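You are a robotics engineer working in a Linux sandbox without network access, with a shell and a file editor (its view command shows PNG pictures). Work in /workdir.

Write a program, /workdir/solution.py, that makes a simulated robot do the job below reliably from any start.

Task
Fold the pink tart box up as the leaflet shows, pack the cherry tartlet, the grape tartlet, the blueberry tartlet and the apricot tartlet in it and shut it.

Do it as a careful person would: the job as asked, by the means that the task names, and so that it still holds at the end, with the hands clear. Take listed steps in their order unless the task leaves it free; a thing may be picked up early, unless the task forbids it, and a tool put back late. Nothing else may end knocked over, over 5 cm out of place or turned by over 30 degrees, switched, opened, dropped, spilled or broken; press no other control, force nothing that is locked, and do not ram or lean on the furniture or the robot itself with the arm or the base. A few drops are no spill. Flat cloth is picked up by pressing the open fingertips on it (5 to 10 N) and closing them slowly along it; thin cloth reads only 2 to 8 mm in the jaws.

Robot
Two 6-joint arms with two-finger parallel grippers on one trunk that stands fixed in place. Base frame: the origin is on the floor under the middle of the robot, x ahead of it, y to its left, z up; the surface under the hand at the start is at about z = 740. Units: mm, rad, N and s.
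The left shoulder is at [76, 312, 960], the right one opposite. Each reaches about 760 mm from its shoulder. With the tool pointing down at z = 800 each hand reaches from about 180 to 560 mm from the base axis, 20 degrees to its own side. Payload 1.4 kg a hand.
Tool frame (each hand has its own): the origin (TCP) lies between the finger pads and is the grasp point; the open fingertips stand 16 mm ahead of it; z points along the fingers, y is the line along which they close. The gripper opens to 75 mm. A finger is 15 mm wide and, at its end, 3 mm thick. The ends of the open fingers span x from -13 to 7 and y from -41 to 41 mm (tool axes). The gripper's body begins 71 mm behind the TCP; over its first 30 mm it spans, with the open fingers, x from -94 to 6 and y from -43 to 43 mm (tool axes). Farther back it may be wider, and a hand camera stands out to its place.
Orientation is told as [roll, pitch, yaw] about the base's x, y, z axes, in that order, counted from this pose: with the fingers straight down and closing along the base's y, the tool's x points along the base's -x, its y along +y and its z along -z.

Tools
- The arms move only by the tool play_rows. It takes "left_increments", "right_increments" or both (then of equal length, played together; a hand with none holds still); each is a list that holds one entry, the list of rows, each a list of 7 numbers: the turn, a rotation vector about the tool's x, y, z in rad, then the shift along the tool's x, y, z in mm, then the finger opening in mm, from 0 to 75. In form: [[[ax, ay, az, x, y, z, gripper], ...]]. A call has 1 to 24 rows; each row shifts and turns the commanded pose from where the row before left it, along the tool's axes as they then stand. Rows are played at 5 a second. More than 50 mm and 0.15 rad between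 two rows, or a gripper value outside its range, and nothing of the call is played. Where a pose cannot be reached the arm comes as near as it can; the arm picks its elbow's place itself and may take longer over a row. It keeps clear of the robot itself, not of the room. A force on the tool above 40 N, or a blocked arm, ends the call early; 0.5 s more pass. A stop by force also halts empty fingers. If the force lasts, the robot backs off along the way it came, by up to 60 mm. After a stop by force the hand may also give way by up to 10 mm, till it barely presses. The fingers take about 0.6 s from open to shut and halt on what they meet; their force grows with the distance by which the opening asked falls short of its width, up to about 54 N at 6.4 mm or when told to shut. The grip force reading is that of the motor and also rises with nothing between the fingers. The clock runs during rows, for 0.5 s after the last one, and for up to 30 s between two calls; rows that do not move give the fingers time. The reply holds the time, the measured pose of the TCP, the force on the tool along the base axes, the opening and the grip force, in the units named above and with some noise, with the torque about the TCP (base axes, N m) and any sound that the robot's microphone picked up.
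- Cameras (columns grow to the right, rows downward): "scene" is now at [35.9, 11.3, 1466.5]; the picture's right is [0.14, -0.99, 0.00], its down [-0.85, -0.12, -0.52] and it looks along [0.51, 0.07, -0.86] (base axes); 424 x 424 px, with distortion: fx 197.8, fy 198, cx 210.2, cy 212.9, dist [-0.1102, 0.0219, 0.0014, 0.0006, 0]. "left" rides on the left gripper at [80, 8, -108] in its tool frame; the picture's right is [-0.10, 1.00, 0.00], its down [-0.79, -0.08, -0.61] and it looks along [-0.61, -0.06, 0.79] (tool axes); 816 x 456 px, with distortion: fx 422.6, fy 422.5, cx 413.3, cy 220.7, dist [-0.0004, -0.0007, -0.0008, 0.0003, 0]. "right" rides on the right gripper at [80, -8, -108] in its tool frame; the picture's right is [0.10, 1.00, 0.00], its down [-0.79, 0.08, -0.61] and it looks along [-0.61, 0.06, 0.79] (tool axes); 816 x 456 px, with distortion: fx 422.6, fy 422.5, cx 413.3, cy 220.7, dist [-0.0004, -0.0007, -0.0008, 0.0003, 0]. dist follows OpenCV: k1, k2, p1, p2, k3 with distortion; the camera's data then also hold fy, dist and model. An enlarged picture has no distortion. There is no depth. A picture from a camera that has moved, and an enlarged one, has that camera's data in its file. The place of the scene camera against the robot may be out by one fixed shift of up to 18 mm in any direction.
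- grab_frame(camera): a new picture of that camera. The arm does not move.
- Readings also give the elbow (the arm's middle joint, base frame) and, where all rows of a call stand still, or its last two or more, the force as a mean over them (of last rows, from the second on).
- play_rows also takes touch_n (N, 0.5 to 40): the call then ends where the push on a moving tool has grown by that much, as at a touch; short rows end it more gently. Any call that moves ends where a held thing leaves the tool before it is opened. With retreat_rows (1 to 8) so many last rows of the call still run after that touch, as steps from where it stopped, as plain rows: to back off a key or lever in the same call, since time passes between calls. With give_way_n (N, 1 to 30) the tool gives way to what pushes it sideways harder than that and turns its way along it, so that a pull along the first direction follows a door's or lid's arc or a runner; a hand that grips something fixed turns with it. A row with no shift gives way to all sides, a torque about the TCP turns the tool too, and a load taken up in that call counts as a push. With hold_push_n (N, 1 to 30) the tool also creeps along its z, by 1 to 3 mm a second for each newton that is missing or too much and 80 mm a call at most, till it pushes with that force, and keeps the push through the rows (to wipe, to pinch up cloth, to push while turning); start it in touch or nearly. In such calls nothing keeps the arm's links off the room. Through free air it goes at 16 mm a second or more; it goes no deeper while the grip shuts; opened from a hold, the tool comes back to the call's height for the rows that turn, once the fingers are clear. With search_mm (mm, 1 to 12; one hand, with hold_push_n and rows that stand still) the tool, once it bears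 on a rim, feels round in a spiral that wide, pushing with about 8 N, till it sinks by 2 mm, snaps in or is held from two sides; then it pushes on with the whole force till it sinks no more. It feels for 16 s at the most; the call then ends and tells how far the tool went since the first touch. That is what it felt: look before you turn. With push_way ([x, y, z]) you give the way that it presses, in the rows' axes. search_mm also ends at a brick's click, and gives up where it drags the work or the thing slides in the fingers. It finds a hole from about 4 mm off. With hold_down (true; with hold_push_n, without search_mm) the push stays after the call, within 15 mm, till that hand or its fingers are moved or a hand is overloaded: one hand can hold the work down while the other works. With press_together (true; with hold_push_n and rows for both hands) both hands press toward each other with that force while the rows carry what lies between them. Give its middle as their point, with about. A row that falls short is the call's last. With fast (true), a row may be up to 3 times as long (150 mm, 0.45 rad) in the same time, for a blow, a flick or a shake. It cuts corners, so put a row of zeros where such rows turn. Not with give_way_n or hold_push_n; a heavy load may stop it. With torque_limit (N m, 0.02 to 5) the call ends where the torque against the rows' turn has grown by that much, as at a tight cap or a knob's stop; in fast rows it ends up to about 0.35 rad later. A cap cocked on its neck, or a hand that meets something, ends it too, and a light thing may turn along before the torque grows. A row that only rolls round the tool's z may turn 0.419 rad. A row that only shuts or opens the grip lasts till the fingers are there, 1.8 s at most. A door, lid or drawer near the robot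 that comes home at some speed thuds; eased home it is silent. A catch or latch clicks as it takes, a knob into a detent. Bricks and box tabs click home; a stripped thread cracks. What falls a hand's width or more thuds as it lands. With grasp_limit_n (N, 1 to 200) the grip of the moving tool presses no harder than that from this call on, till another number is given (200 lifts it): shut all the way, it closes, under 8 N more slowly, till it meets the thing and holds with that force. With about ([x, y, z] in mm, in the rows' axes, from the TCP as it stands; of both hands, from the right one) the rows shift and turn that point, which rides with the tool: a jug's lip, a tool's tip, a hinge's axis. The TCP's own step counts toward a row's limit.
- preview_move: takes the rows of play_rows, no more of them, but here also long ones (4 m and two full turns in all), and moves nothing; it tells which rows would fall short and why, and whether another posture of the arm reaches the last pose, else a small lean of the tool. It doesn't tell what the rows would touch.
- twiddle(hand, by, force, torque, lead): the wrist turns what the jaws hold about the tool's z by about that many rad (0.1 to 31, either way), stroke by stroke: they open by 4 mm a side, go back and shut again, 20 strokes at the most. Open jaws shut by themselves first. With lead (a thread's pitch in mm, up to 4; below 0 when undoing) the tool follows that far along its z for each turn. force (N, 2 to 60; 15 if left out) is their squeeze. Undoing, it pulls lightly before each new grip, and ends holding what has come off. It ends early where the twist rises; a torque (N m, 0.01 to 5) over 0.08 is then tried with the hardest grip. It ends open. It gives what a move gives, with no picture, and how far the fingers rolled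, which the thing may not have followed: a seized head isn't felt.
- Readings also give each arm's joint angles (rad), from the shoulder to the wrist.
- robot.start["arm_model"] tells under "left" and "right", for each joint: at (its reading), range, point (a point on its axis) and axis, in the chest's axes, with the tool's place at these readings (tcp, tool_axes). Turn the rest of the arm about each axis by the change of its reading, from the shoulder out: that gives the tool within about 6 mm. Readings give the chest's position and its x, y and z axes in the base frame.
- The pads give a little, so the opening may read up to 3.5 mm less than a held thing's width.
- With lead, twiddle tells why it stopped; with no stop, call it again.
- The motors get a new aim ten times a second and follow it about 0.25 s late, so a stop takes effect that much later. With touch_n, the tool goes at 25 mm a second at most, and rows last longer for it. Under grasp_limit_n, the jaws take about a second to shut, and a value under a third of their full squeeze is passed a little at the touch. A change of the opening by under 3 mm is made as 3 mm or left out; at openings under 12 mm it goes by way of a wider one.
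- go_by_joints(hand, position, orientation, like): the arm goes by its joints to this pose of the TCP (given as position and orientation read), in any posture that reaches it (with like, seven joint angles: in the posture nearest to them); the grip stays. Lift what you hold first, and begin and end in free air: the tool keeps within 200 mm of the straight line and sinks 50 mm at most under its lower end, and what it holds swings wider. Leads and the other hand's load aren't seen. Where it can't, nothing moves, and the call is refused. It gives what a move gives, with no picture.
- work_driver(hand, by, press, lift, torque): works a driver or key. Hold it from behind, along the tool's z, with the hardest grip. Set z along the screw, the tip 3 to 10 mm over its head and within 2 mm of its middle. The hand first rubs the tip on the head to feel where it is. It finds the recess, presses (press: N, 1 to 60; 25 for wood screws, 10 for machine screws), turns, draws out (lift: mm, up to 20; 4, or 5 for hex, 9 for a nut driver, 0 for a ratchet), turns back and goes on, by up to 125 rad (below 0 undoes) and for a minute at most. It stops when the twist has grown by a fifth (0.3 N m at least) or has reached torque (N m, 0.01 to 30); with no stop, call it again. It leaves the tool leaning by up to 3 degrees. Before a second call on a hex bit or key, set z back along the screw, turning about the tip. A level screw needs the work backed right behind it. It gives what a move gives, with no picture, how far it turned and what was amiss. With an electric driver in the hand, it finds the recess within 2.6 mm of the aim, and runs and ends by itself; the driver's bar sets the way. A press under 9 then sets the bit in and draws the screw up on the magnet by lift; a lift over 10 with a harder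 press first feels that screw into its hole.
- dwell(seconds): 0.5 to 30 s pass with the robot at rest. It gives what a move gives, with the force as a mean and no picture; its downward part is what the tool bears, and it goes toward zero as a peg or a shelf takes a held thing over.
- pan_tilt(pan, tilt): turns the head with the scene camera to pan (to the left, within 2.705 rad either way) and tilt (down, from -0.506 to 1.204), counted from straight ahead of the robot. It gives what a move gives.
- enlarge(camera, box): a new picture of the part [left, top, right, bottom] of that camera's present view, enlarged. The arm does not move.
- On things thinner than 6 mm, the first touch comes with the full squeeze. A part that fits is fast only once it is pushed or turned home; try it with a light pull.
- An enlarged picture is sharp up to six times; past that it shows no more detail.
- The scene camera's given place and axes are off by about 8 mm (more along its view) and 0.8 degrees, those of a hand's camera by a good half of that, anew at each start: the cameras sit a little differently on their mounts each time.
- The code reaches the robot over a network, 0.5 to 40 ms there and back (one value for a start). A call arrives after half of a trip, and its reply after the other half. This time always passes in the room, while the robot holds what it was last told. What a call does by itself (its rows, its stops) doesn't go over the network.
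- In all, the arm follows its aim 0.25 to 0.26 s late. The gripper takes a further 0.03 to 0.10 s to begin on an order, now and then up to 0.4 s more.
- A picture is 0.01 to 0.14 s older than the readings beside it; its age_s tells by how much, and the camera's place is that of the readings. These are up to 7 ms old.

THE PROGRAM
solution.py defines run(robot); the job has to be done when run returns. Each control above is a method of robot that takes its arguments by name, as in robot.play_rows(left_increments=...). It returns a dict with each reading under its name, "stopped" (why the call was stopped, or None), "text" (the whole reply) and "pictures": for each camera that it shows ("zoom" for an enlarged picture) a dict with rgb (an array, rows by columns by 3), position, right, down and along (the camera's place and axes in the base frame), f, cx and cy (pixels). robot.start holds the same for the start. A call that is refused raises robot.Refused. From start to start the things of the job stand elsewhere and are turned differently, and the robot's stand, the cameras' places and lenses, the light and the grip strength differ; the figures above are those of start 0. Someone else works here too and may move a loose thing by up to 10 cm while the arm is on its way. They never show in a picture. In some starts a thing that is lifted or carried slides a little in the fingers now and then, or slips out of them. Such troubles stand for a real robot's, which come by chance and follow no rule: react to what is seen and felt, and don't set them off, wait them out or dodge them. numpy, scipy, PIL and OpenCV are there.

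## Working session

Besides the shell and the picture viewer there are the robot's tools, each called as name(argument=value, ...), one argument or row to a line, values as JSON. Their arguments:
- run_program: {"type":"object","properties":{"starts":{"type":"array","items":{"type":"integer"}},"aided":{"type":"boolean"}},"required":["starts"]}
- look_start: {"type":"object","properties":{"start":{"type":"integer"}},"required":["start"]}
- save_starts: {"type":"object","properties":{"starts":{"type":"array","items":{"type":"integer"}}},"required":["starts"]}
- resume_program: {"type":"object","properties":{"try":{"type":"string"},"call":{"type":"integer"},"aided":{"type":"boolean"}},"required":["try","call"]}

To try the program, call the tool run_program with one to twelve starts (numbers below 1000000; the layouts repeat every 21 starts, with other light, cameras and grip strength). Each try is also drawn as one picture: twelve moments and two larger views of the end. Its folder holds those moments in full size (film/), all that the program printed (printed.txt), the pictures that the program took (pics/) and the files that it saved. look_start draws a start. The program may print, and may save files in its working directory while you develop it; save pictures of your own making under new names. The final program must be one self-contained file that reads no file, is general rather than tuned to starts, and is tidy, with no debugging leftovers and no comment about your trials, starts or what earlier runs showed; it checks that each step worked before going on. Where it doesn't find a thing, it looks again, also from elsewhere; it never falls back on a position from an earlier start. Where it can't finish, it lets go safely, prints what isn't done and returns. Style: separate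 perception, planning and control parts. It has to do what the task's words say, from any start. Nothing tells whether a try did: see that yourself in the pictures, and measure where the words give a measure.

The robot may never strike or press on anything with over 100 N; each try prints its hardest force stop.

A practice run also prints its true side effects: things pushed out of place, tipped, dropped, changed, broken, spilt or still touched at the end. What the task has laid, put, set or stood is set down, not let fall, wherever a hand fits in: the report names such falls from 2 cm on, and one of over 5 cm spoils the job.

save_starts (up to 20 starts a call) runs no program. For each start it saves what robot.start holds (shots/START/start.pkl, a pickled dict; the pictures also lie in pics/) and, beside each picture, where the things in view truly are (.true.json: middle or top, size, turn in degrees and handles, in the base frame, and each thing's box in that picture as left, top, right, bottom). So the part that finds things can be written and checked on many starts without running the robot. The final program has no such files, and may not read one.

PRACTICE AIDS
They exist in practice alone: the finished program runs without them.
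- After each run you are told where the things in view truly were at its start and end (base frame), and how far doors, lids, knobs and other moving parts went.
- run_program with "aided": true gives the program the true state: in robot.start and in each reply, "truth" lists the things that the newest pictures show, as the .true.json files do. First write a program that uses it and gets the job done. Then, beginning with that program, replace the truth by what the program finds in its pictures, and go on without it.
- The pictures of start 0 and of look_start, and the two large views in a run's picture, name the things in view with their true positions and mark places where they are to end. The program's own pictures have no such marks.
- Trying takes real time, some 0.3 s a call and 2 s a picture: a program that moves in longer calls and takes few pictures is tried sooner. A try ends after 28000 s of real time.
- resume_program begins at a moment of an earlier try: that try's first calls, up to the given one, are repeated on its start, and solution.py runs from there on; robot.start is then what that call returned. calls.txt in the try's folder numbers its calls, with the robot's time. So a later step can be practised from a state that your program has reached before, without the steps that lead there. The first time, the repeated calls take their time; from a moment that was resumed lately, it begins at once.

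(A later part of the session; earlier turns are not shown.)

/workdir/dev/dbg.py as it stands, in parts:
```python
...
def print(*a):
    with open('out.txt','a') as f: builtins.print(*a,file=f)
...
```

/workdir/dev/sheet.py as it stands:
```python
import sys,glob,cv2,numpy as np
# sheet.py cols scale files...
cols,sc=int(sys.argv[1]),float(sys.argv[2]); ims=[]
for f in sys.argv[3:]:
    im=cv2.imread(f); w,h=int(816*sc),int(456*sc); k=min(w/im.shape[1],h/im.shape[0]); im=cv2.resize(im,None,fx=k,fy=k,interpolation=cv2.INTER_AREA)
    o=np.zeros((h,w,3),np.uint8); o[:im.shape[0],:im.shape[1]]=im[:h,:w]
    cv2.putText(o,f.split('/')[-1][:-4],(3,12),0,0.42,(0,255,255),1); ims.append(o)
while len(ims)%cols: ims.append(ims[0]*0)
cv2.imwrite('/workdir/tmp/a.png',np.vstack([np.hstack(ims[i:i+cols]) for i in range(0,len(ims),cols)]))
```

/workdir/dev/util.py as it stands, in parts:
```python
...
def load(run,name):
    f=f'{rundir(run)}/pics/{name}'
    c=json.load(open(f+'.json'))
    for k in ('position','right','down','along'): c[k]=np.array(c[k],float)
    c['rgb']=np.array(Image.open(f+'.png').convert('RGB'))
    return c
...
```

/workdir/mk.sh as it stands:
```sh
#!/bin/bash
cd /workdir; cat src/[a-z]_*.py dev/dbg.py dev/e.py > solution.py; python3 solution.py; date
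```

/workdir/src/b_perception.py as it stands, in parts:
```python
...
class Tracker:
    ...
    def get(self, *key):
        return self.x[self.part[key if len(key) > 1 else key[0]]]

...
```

```bash
cd /workdir; cat src/c_planning.py | sed -n 215,334p; cat dev/e.py | head -80; cat dev/dbg.py
```

```text
    def step(wall, bend, tilt, lever):
        rim = min(max(0.55 * bend, bend - 0.5), 1.71)
        poses = fold(np.eye(4), {"front": wall, "rim": rim, "inner": bend - rim})
        rotation = leaning(tilt, 0.4 * np.clip(bend - 1.2, 0, 1))
        tip = apply(touching(poses, "inner", (0, 142.5 + lever), rotation, finger_points(0, [-1])), TIP)
        inward = crease_moment("inner", bend / 2, doubled / 2) * 1000 / (lever + 4) * poses["inner"][:3, 2]
        outside = (apply(poses["front"], np.linspace((0, HALF_LENGTH, 0), (0, 137, 0))) - tip) @ rotation
        needed = outside[outside[:, 2] < 0, 1].max(initial=30 * (wall < 1.5))
        opening = min(needed + np.interp(bend, (1.5, 2), (5, 2)), 60)
        lacking = crease_moment("front", wall, front) * 1000 - cross(tip - PANELS["front"].pivot, inward)[0]
        finger = TIP - EY * opening / 2
        return Step(box @ pose(rotation, tip - rotation @ finger), opening,
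                    box[:3, :3] @ (inward + poses["front"][:3, 2] * max(lacking, 0) / 45), 70, 1, finger)

    stages = np.array([(0, 0, 62, 32), (66, 42, 62, 32), (80, 50, 58, 32), (88, 66, 47, 32), (89, 88, 31, 33),
                       (88, 110, 16, 36), (88, 130, 5, 40), (89, 154, 0, 41)], float)
    stages[:, :3] = np.maximum(np.radians(stages[:, :3]), (front, doubled, 0))
    steps = [step(*stage) for stage in subdivided(stages, 2)]
    for planned, opening in zip(steps, in_steps([planned.opening for planned in steps], steps[0].opening)):
        planned.opening = opening
    return [Step(steps[0].tool @ pose(position=-25 * EZ), steps[0].opening), *steps]


def plan_carry(box, angles, back, lid):
    """Steps of a hand that holds the far wing by its corner, which turns in the jaws, and swings the lid up."""
    steps = []
    for share in np.linspace(0, 1, 15):
        state = {**angles, "back": angles["back"] + share * (back - angles["back"]),
                 "lid": angles["lid"] + share * (lid - angles["lid"])}
        wing = fold(box, state)["far wing"]
        lean = np.interp(state["back"] + state["lid"], (0.3, 1.6), (0, 0.45))
        rotation = box[:3, :3] @ leaning(lean, 0, np.pi / 2)
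        steps.append(Step(pose(rotation, apply(wing, (77 + 28, -255, CARD / 2)) - rotation @ (TIP - 9 * EZ)), speed=70))
    return steps


def plan_lower(box, angles):
    """Steps in which the shut fingers push the lid near its end: first the back wall goes home, then the lid sinks.

    They slide towards its crease all the while, so that their friction presses the box onto the table.
    """
    stages = np.array([(0, 0, 150, 0.6), (1.25, 0.1, 146, 0.7), (1.58, 0.3, 132, 0.7), (1.58, 0.75, 118, 0.6),
                       (1.56, 1.2, 104, 0.5)])
    stages[:, :2] = np.maximum(stages[:, :2], (angles["back"], angles["lid"]))
    steps = []
    for back, lid, lever, lean in subdivided(stages, 5):
        poses = fold(box, {**angles, "back": back, "lid": lid})
        steps.append(Step(touching(poses, "lid", (0, -135.5 - lever), box[:3, :3] @ leaning(-lean, 0.3), hand_points()),
                          0, poses["lid"][:3, 2], 70))
    return steps


def on_lid(box, angles, rise, lever, force=1.5):
    """The step that has the right hand's shut fingers on the lid, which slopes up at an angle."""
    poses = fold(box, {**angles, "back": np.pi / 2, "lid": np.pi / 2 - rise})
    return Step(touching(poses, "lid", (0, -135.5 - lever), box[:3, :3] @ leaning(-0.45, 0.3), finger_points(0)),
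                0, force * poses["lid"][:3, 2], 50)


def plan_tuck(box, angles, rise, lever, deeper):
    """Two lists of pairs of steps, for the left and the right hand.

    First the backs of the left fingers bend the flap in; then they guide it while the right ones take the lid down.
    """
    rotation, heel = box[:3, :3] @ leaning(0.72, 0, -np.pi / 2), vec(-19.3, 0, 0)

    def left(y, z, force):
        return Step(pose(rotation, apply(box, (0, y, z)) - rotation @ heel), 60, -force * box[:3, 1], 50, point=heel)

    def edge(flap):
        return apply(fold(np.eye(4), {"back": np.pi / 2, "lid": np.pi / 2 - rise, "flap": flap})["flap"], (0, -340, 0))

    rest = min(angles["flap"], 1.5)
    bending = [(left(edge(flap)[1], max(edge(max(flap, rest))[2] - 1, 82), 4 * max(flap - rest, 0)),
                on_lid(box, angles, rise, lever, 1.5 + (flap > rest)))
               for flap in np.linspace(rest - 0.15, np.pi / 2 + rise - 0.17 + deeper / 41, 6)]
    stages = (71, 0.35, 6), (72.5, 0.28, 9), (74.5, 0.21, 10), (77.5, 0.16, 11), (81, 0.13, 11)
    guiding = [(left(y - deeper, 82, 3), on_lid(box, angles, lower, lever, force)) for y, lower, force in stages]
    return bending, guiding


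PLACES = dict(zip(TARTLETS, ((29, 29), (-35, 28), (-30, -35), (35, -37))))
PAD = vec(-3, 0, 2)
RELEASED, CARRIED, GENTLE = 58.0, 65.0, 2.0
HAND_CAMERA = [(x, y, z) for x in (60, 102) for y in (-15, 8, 31) for z in (-95, -125)]
HAND_HULL = (HAND_CAMERA + [(102, y, -145) for y in (-15, 31)]
             + [(x, y, z) for x in (-94, 0) for y in (-82, 82) for z in (-95, -110)])
TRUNK_FRONT = 158.0


def at_tartlet(rim, lean, heading, above=0.0):
    """The pose with a tartlet's rim between the pads, or that far above; the hand leans back from a heading."""
    rotation = turn(EZ * heading) @ turn(-EY * lean) @ POINTING_DOWN
    return pose(rotation, rim + EZ * above - rotation @ PAD)


def viewing(rim, lean, heading):
    """The pose above a tartlet from which the hand's camera has it in full view."""
    return at_tartlet(rim - 60 * lean * turn(EZ * heading)[:, 0], lean, heading, 55)


def clears_trunk(tool):
    """Whether the hand's body and its camera stay ahead of the robot's trunk."""
    return apply(tool, HAND_HULL)[:, 0].min() > TRUNK_FRONT


def room_around(tool, opening, poses, rims):
    """How far the fingers and the hand's camera stay from the box's walls and from the tartlets."""
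    points = apply(tool, np.vstack([finger_points(opening)[::2], HAND_CAMERA]))

    def distance(a, b):
        return np.where((a > 0) & (b > 0), np.hypot(a, b), np.maximum(a, b)).min()

    walls = []
    for name in HINGES:
        local = apply(np.linalg.inv(poses[name]), points)
        walls.append(distance(PANELS[name].outside(local), np.abs(local[:, 2] - CARD / 2) - CARD / 2) + 2)
    tartlets = [distance(np.linalg.norm(points[:, :2] - rim[:2], axis=1) - TART_RADIUS, points[:, 2] - rim[2])
                for rim in rims]
    return min(walls + tartlets)
def exp(J,n):
    tasks=J.tasks()
    for k in range(getattr(J,'stage',0),len(tasks)):
        J.R.verbose=k>0; J.carry_out(*tasks[k]); J.stage=k+1; mark(J,tasks[k][0])
        if k==STOP: raise Failed('stop')
STOP=99


# ---- development only ----
import pickle, time, os, builtins, sys, traceback
def print(*a):
    with open('out.txt','a') as f: builtins.print(*a,file=f)
TN={'near side':'right side','far side':'left side','near front ear':'right front ear','far front ear':'left front ear','near back ear':'right back ear','far back ear':'left back ear','front':'front wall','rim':'wall top','inner':'inner wall','back':'back wall','lid':'lid','flap':'lid flap','near wing':'right lid wing','far wing':'left lid wing'}
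def ab(n): return ''.join(w[0] for w in n.split()).upper() if ' ' in n else n
class Log:
    def __init__(s,robot):
        s.r=robot; s.log=[]; s.start=robot.start; s.Refused=robot.Refused; s.truth={}; s.clock=0; s.n=0; s.take(robot.start); s.said={}; s.verbose=False; s.last={}
    def take(s,r):
        s.now={t['name']:t for t in r.get('truth') or []}; s.truth.update(s.now); s.clock=r.get('clock',s.clock); s.last=r
    def __getattr__(s,n):
        f=getattr(s.r,n)
        def g(**k):
            r=f(**k); s.take(r); s.n+=1
            s.log.append((n,k,{a:b for a,b in r.items() if a not in('pictures','text')}))
            for w in r.get('text','').split('\n'):
                if len(w)<300 and re.search('sound|heard|click|thud|microphone',w): print('   SOUND',s.n,w,[a for a in r if re.search('sound|hear|click|micro',a)])
            return r
        return g
    def tart(s,k):
        t=s.truth.get(k+' tartlet'); b=s.truth.get('pink tart box')
        if not t: return ''
        return f"{t['centre']} inbox{(vec(*t['centre'])-[*b['centre'][:2],740])@turn(EZ*np.radians(b['yaw']-180))} tilt{t['tilt']}"+('' if k+' tartlet' in s.now else ' (old)')
    def ang(s,k):
        t=s.truth.get('pink tart box '+TN[k]); return t['now'] if t else np.nan
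    def tr(s,full=False):
        """what changed in the truth"""
        b=s.now.get('pink tart box'); o=''
        if b:
            t=f"({b['centre'][0]:.0f},{b['centre'][1]:.0f},{b['centre'][2]-740:.0f})y{(b['yaw']%360)-180:.0f}"+(f"t{b['tilt']}" if b['tilt'] else '')
            if full or t!=s.said.get('box'): o=t+' '
            s.said['box']=t
        for k,v in TN.items():
            t=s.now.get('pink tart box '+v)
            if t and (abs(t['now']-s.said.get(k,0))>0.9 or full and abs(t['now'])>1): o+=f"{ab(k)}={t['now']:.0f} "; s.said[k]=t['now']
        return o
def overlay(T,E,cam,source,name):
    im=np.ascontiguousarray(cam.rgb.copy())
    for p in T.edges_in_view(cam,T.panels(),E.robot_mask(cam,source),np.ones(len(PANELS),bool))[2]: cv2.circle(im,tuple(np.round(p).astype(int)),1,(0,0,255),-1)
    cv2.imwrite(name+'.jpg',im[...,::-1],[cv2.IMWRITE_JPEG_QUALITY,88])
def caller():
    for f in traceback.extract_stack()[::-1]:
        if f.name not in ('caller','play','move','follow','fit','look','look_from_head','check_mount','dplay','dfit'): return f.name
def caller2(): return traceback.extract_stack()[-4].name
def state_of(J):
    return dict(T={k:v for k,v in J.tracker.__dict__.items() if k not in('chains','see_fingers','explain')},arms={h:{k:v for k,v in a.__dict__.items() if k!='chain'} for h,a in J.arms.items()},clicks=J.motion.clicks,wide=J.eyes.wide and J.eyes.wide.__dict__,
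                chains={h:a.chain.__dict__ for h,a in J.arms.items()},job={k:v for k,v in J.__dict__.items() if k not in('motion','arms','tracker','eyes','R') and not callable(v)})
def restore(J,s):
    J.tracker.__dict__.update(s['T']); J.__dict__.update(s['job']); J.motion.clicks=s.get('clicks',0)
    J.__dict__.setdefault('vacated',[])
    for h,a in J.arms.items(): a.__dict__.update(s['arms'][h]); a.chain.__dict__.update(s['chains'][h])
    J.eyes.wide=Camera.__new__(Camera); J.eyes.wide.__dict__.update(s['wide'])
def mark(J,tag=''):
    R=J.R; pickle.dump(dict(state_of(J),n=R.n,truth=R.truth,clock=R.clock),open(f'cp{R.n}.pkl','wb')); print(f'== CP {R.n} t={R.clock:.0f} {tag} | {R.tr(True)}')
def resumed(J):
    """load the checkpoint that belongs to this moment"""
    import glob
    R=J.R
    if R.clock<1: return None
    for f in sorted(glob.glob('/workdir/runs/*/cp*.pkl'),reverse=True):
        s=pickle.load(open(f,'rb'))
        if abs(s['clock']-R.clock)<1.5 and abs(s['arms']['right']['opening']-R.start['right_opening'])<2 and np.abs(np.array(R.start['right_joint angles'])[Chain.USED]-s['arms']['right']['motors']).max()<0.012:
            restore(J,s); R.n=s['n']; R.truth={**s['truth'],**R.truth}; print('resumed',f); return s['n']
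    raise SystemExit('no checkpoint '+str((R.clock,R.start['right_opening'],R.start['right_joint angles'])))
def instrument(J,R):
    J.R=R; M,E,T=J.motion,J.eyes,J.tracker; play,fit=M.play,E.fit; dry=type(R.r).__name__=='Fake'
    def dplay(tracks,free=False,**k):
        if dry: [R.r.low(T.links(h,q)[0],op,min(M.arms[h].chain.margin(q),q[2]-0.3)) for h in tracks for q,_,op in tracks[h]]
        try: play(tracks,free,**k)
        finally:
            t=R.tr()
            if (not free and R.verbose) or ('=' in t):
                o=f'#{R.n} {caller()}'
                for h in tracks:
                    a=M.arms[h]; Bi=np.linalg.inv(T.box()); to=Bi@M.tool(h); w=a.opening
                    tips=sorted((apply(to,TIP+s*EY*w/2) for s in (1,-1)),key=lambda p:np.linalg.norm(p[:2]-[0,-100]))
                    f=lambda v:'['+' '.join(f'{x:.0f}' for x in v)+']'
                    o+=f" {h[0]}"+(f(tips[0])+f(tips[1]) if w>8 else f(apply(to,TIP)))+f" e{f(apply(to,TIP)-apply(Bi@M.aim(h),TIP))} F{f(a.force)} g{w:.0f}/{R.last.get(h+'_grip_force',0):.0f}"
                print(o,'|',t)
    def dfit(cam,source,scans=()):
        K=[k for s in scans for k in s[0]]
        if dry:
            for k in K*(source!='head'): T.expect(k,DRY(k,T.angles()[k]),0.01)
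            return 1
        pickle.dump(dict(state_of(J),cam=dict(cam.__dict__,rgb=cv2.imencode('.png',cam.rgb)[1]),source=source,scans=scans,truth={k:R.ang(k) for k in TN},box=R.truth.get('pink tart box')),open(f'look{R.n:04d}.pkl','wb'))
        OUT.clear(); r=fit(cam,source,scans); overlay(T,E,cam,source,f'o{R.n:04d}_{source}'); b=T.get('box'); tb=R.truth.get('pink tart box'); o=max(OUT); sh=o[1]/max(o[2],1),o[1],1+any(x[3] for x in OUT)
        if tb and sh[0]>0.85 and sh[1]>60: J.gauge=b[[0,1,5]]-vec(*tb['centre'][:2],np.radians(tb['yaw']%360-180))
        bad=' '.join(f'{ab(k)}={np.degrees(v):.0f}/{R.ang(k):.0f}'+'!'*bool(abs(np.degrees(v)-R.ang(k))>6) for k,v in T.angles().items() if k in K or abs(np.degrees(v)-R.ang(k))>4)
        e=f"err({b[0]-tb['centre'][0]:.0f},{b[1]-tb['centre'][1]:.0f},{np.degrees(b[5])-(tb['yaw']%360-180):.0f})" if tb else f'est({b[0]:.0f},{b[1]:.0f},{np.degrees(b[5]):.0f})'
        print(f'  look#{R.n} {source[0]} {sh[0]:.2f} {sh[1]}{"c"*(sh[2]-1)} {e} {bad}'+(' score' if scans else ''))
        return r
    OUT=[]; ex=T.explain
    def dex(*a):
        f,s=ex(*a); OUT.append((2*f-s-10*a[-1],f,s,a[-1])); return f,s
    T.explain=dex
    def after(obj,name,say):
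        f=getattr(obj,name)
        def g(*a,**k):
            r=f(*a,**k); t=say(r,*a)
            if t: print(t)
            return r
        setattr(obj,name,g)
    mv=J.move_tartlet
    def dmv(kind,*a): J.kind=kind; return mv(kind,*a)
    J.move_tartlet=dmv
    after(M,'squeeze',lambda r,h,o,f=0,*a:caller2()=='seat_tabs' and f"squeeze {f} {M.arms[h].opening} {M.arms[h].grip_force} {R.tr()}")
    after(J,'choose_grasp',lambda r,k,g:f"  grasp {k} {r and np.round(r,2)}")
    after(J,'take_tartlet',lambda r,k,*a:r and f"  held {M.arms['left'].opening} {M.arms['left'].grip_force} {R.tart(k)}")
    after(J,'lower_to',lambda r,*a:E.carrying and '  down '+R.tart(J.kind))
    after(J,'set_down_tartlet',lambda r,*a:'  set '+R.tart(J.kind))
    after(J,'guide_flap',lambda r,l,lever:f"slope {J.lid_rise(lever):.3f} {r}")
    st=E.see_tartlets
    def dst(source,middle,span,with_box=False):
        if dry: return {k:getattr(J,'put',{}).get(k,vec(*R.truth[k+' tartlet']['centre'][:2],771)) for k in TARTLETS}
        f=st(source,middle,span,with_box)
        print(f'  tarts#{R.n} {source[0]}',*(f"{k[0]}{p.round().astype(int)}e{(p-R.truth.get(k+' tartlet',dict(centre=p))['centre']-9*EZ).round().astype(int)}" for k,p in f.items()))
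        return f
    E.see_tartlets=dst
    if dry:
        sd=J.set_down_tartlet
        def dsd(goal,*a):
            J.put={**getattr(J,'put',{}),J.kind:goal()}; sd(goal,*a)
        J.set_down_tartlet=dsd
    M.play,E.fit=dplay,dfit
    if dry: T.see_fingers=lambda *a: 1
def DRY(k,a): return 0.7 if k=='front' else min(1.62,a*2+0.25)
def run(robot):
    np.set_printoptions(precision=2,suppress=True,linewidth=200)
    R=Log(robot); J=Job(R); instrument(J,R)
    try: exp(J,resumed(J))
    except Failed as e:
        print('FAILED',e,[f.name+':'+str(f.lineno) for f in traceback.extract_tb(e.__traceback__)][1:]); 
        if type(robot).__name__=='Fake': raise
    finally: pickle.dump(R.log,open('log.pkl','wb')); print('END',R.n,R.clock,R.tr(True))
```

```bash
cd /workdir; P=runs/089_start158/pics; python3 dev/sheet.py 4 0.45 $P/{628,632,640,648,666,670,679,681,683,687,699,703,714,718,727,729}_left.png; sed -n 535,575p runs/089_start158/calls.txt | tr '\n' ';'
```

```text
535 938.8 s play_rows;536 939.8 s play_rows;537 940.7 s play_rows;538 941.7 s play_rows;539 942.6 s play_rows;540 943.6 s play_rows;541 944.6 s play_rows;542 945.3 s play_rows;543 946.5 s play_rows;544 947.4 s play_rows;545 948.4 s play_rows;546 949.3 s play_rows;547 950.3 s play_rows;548 953.8 s dwell;549 955.8 s play_rows;550 957.2 s play_rows;551 958.3 s play_rows;552 960.5 s play_rows;553 965.9 s play_rows;554 967.0 s play_rows;555 970.8 s play_rows;556 970.8 s enlarge;557 978.2 s play_rows;558 979.7 s play_rows;559 980.5 s play_rows;560 981.2 s play_rows;561 982.0 s play_rows;562 985.7 s play_rows;563 987.3 s play_rows;564 988.2 s play_rows;565 990.0 s play_rows;566 991.5 s play_rows;567 995.3 s play_rows;568 995.3 s grab_frame;569 998.6 s play_rows;570 998.6 s enlarge;571 1004.8 s play_rows;572 1004.9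 s grab_frame;573 1006.3 s play_rows;574 1007.0 s play_rows;575 1007.8 s play_rows;
```

View /workdir/tmp/a.png

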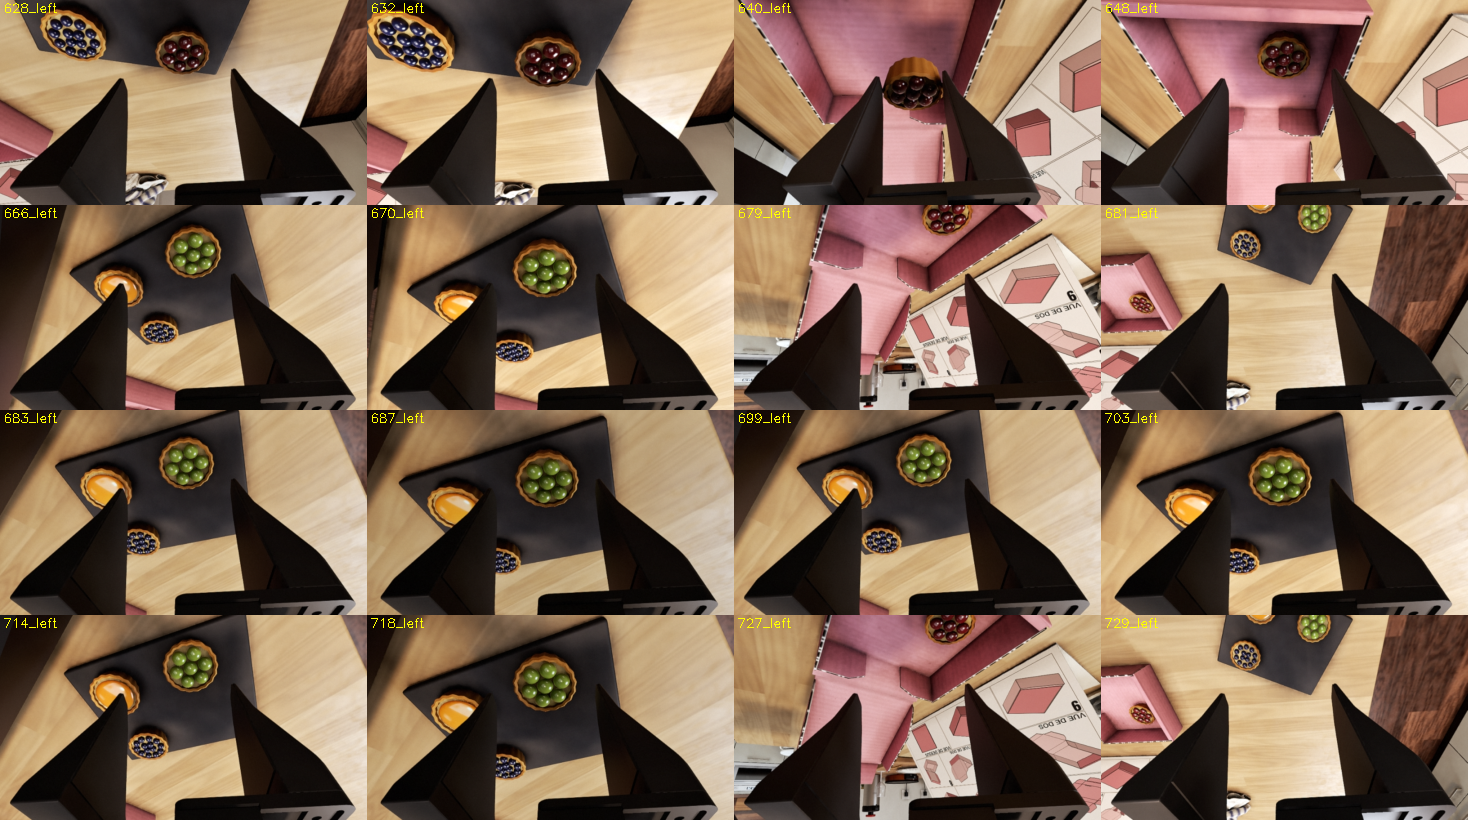

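```bash
cd /workdir; sed -n 583,660p runs/089_start158/calls.txt | tr '\n' ';'; echo; python3 - <<'E'
import pickle,glob,numpy as np
for f in sorted(glob.glob('runs/08[5-7]*/log.pkl')):
    L=pickle.load(open(f,'rb')); o=[]
    for n,k,r in L:
        if n=='play_rows' and k.get('grasp_limit_n')==2.0 and 'left_increments' in k and k['left_increments'][0][0][6]==0: o.append(f"{r['left_opening']:.1f}/{r['left_grip_force']:.1f}")
    print(f[5:-8],' '.join(o))
E
```

```text
583 1020.0 s play_rows;584 1020.0 s grab_frame;585 1021.7 s play_rows;586 1022.4 s play_rows;587 1023.5 s play_rows;588 1024.3 s play_rows;589 1025.7 s play_rows;590 1027.7 s play_rows;591 1029.9 s play_rows;592 1030.0 s grab_frame;593 1036.8 s play_rows;594 1036.9 s grab_frame;595 1038.3 s play_rows;596 1039.0 s play_rows;597 1039.8 s play_rows;598 1039.8 s grab_frame;599 1041.0 s play_rows;600 1041.8 s play_rows;601 1042.5 s play_rows;602 1043.8 s play_rows;603 1049.2 s play_rows;604 1051.4 s play_rows;605 1052.2 s go_by_joints;606 1054.7 s play_rows;607 1054.8 s enlarge;608 1060.3 s play_rows;609 1060.3 s grab_frame;610 1061.8 s play_rows;611 1062.5 s play_rows;612 1063.3 s play_rows;613 1063.3 s grab_frame;614 1064.5 s play_rows;615 1065.5 s play_rows;616 1066.2 s play_rows;617 1067.5 s play_rows;618 1072.9 s play_rows;619 1075.1 s play_rows;620 1075.8 s go_by_joints;621 1079.5 s play_rows;622 1079.5 s grab_frame;623 1083.2 s play_rows;624 1083.2 s grab_frame;625 1088.5 s play_rows;626 1088.5 s grab_frame;627 1089.9 s play_rows;628 1090.8 s play_rows;629 1091.5 s play_rows;630 1091.6 s grab_frame;631 1092.8 s play_rows;632 1093.6 s play_rows;633 1094.4 s play_rows;634 1095.7 s play_rows;635 1101.1 s play_rows;636 1103.2 s play_rows;637 1104.0 s go_by_joints;638 1106.2 s play_rows;639 1106.2 s enlarge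;640 1111.3 s play_rows;641 1111.4 s grab_frame;642 1112.8 s play_rows;643 1113.5 s play_rows;644 1114.3 s play_rows;645 1114.3 s grab_frame;646 1115.5 s play_rows;647 1116.3 s play_rows;648 1117.0 s play_rows;649 1118.4 s play_rows;650 1123.7 s play_rows;651 1125.9 s play_rows;652 1126.7 s go_by_joints;653 1128.8 s play_rows;654 1128.9 s enlarge;655 1134.1 s play_rows;656 1134.1 s grab_frame;657 1135.6 s play_rows;658 1136.3 s play_rows;659 1137.1 s play_rows;660 1137.1 s grab_frame;
085_start102 47.3/2.4 46.8/3.7 46.8/3.0 48.3/2.2
085_start105 47.5/2.0 47.2/1.9 48.5/1.4 46.9/3.4
085_start107 47.4/1.7 47.4/2.4 48.2/2.5 47.4/1.2
085_start108 48.4/1.7 47.6/2.7 47.6/2.8 46.0/3.0
085_start74 47.4/2.0 48.4/1.6 48.0/2.0 47.5/2.3 47.4/1.8 47.5/2.3
085_start90 46.4/2.7 47.1/2.1 47.5/2.3 47.1/2.0
085_start96 46.4/3.1 44.6/5.4 45.9/3.6 48.6/1.5
085_start99 47.6/2.5 47.2/3.0 47.2/3.3 48.4/2.2
086_start109 47.6/2.9 47.6/3.1 47.6/2.2 47.0/2.4
086_start110 47.2/1.4 47.6/2.4 47.2/1.8 47.6/2.1
086_start111 46.5/2.7 47.6/2.8 47.5/2.8 47.5/2.1
086_start112 
086_start114 46.2/3.4 47.6/2.3 47.3/2.3 47.6/2.4
086_start116 47.3/2.3 47.3/2.4 47.3/2.2 47.3/2.5 47.3/2.1
086_start117 48.5/1.7 46.4/3.1 48.1/2.4 47.7/2.9
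086_start123 47.6/1.1 47.6/1.7 47.2/2.2 47.6/1.2
087_start112 47.5/2.3 47.6/2.4 47.1/2.2 48.4/2.3
087_start126 47.5/2.2 47.2/2.3 47.7/2.5 43.3/3.1
087_start127 48.5/1.7 47.5/2.4 46.4/3.2 46.5/2.8 47.3/2.5
087_start129 42.9/4.8 46.8/1.9 47.6/2.3 44.9/4.0
087_start130 47.8/2.8 47.6/2.6 47.3/1.7 47.6/2.2
087_start131 47.4/1.6 47.4/1.6 47.4/1.6 46.2/2.6
087_start132 46.4/3.2 46.4/2.8 47.4/2.2 47.4/2.3
087_start135 47.6/2.0 47.2/2.3 47.6/2.5 47.6/2.3
087_start136 47.7/2.4 47.4/1.9 47.5/2.1 47.0/2.3
087_start138 47.6/2.3 46.5/2.4 47.6/2.4 47.6/2.7
087_start141 47.5/2.6 47.7/3.2 46.8/3.7 47.5/2.1
087_start144 47.5/2.1 46.4/3.1 48.3/1.6 48.5/1.8
```

```bash
cd /workdir; cp solution.py bak/solution_089_final.py; ./mk.sh && python3 dev/dry.py 5 2>&1 | tail -3; cat dev/lk.sh
```

```text
5 ok 676 s; lowest over y>0/35: carry_out/attempt/raise_sides/hold/travel 32/54 carry_out/attempt/raise_sides/hold 26/58 carry_out/attempt/raise_sides/let_go -57/-36 carry_out/attempt/raise_front 19/38 carry_out/attempt/lock_front/roll_front 38/43 carry_out/attempt/pack_all/pack/dmv/move_tartlet/g/take_tartlet/g/lower_to 16/16 carry_out/attempt/pack_all/pack/dmv/move_tartlet/dsd/g/set_down_tartlet/carry_tartlet 24/24 carry_out/attempt/shut/lower_lid/clamp_box 25/25 carry_out/attempt/shut/lower_lid/unclamp_box 13/13 
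 margins carry_out/attempt/pack_all/move_box 0.13 carry_out/attempt/pack_all/move_box/leave_side 0.13 
 trunk carry_out/attempt/pack_all/move_box/grip_side/travel 122 carry_out/attempt/pack_all/move_box/travel 162 carry_out/attempt/pack_all/park/travel 114 carry_out/attempt/pack_all/pack/dmv/move_tartlet/g/take_tartlet/travel 138
#!/bin/bash
# doubtful looks, troubles and checkpoints
for d in "$@"; do echo "### $d"; awk '/^== CP/{sub(/ \|.*/,""); printf "\n%s:",$0; next} /^  look/{ if ($0~/!/ || $3<0.8) {sub(/^  look/,""); sub(/ score/,""); printf " [%s]",$0}; next} /^#|^squeeze|^  (held|over|down|set|grasp|tarts)|SOUND|^slope/{next} {printf "\n   %s",$0}' $d/out.txt | cut -c1-${W:-700}; echo; done
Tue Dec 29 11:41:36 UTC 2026
```

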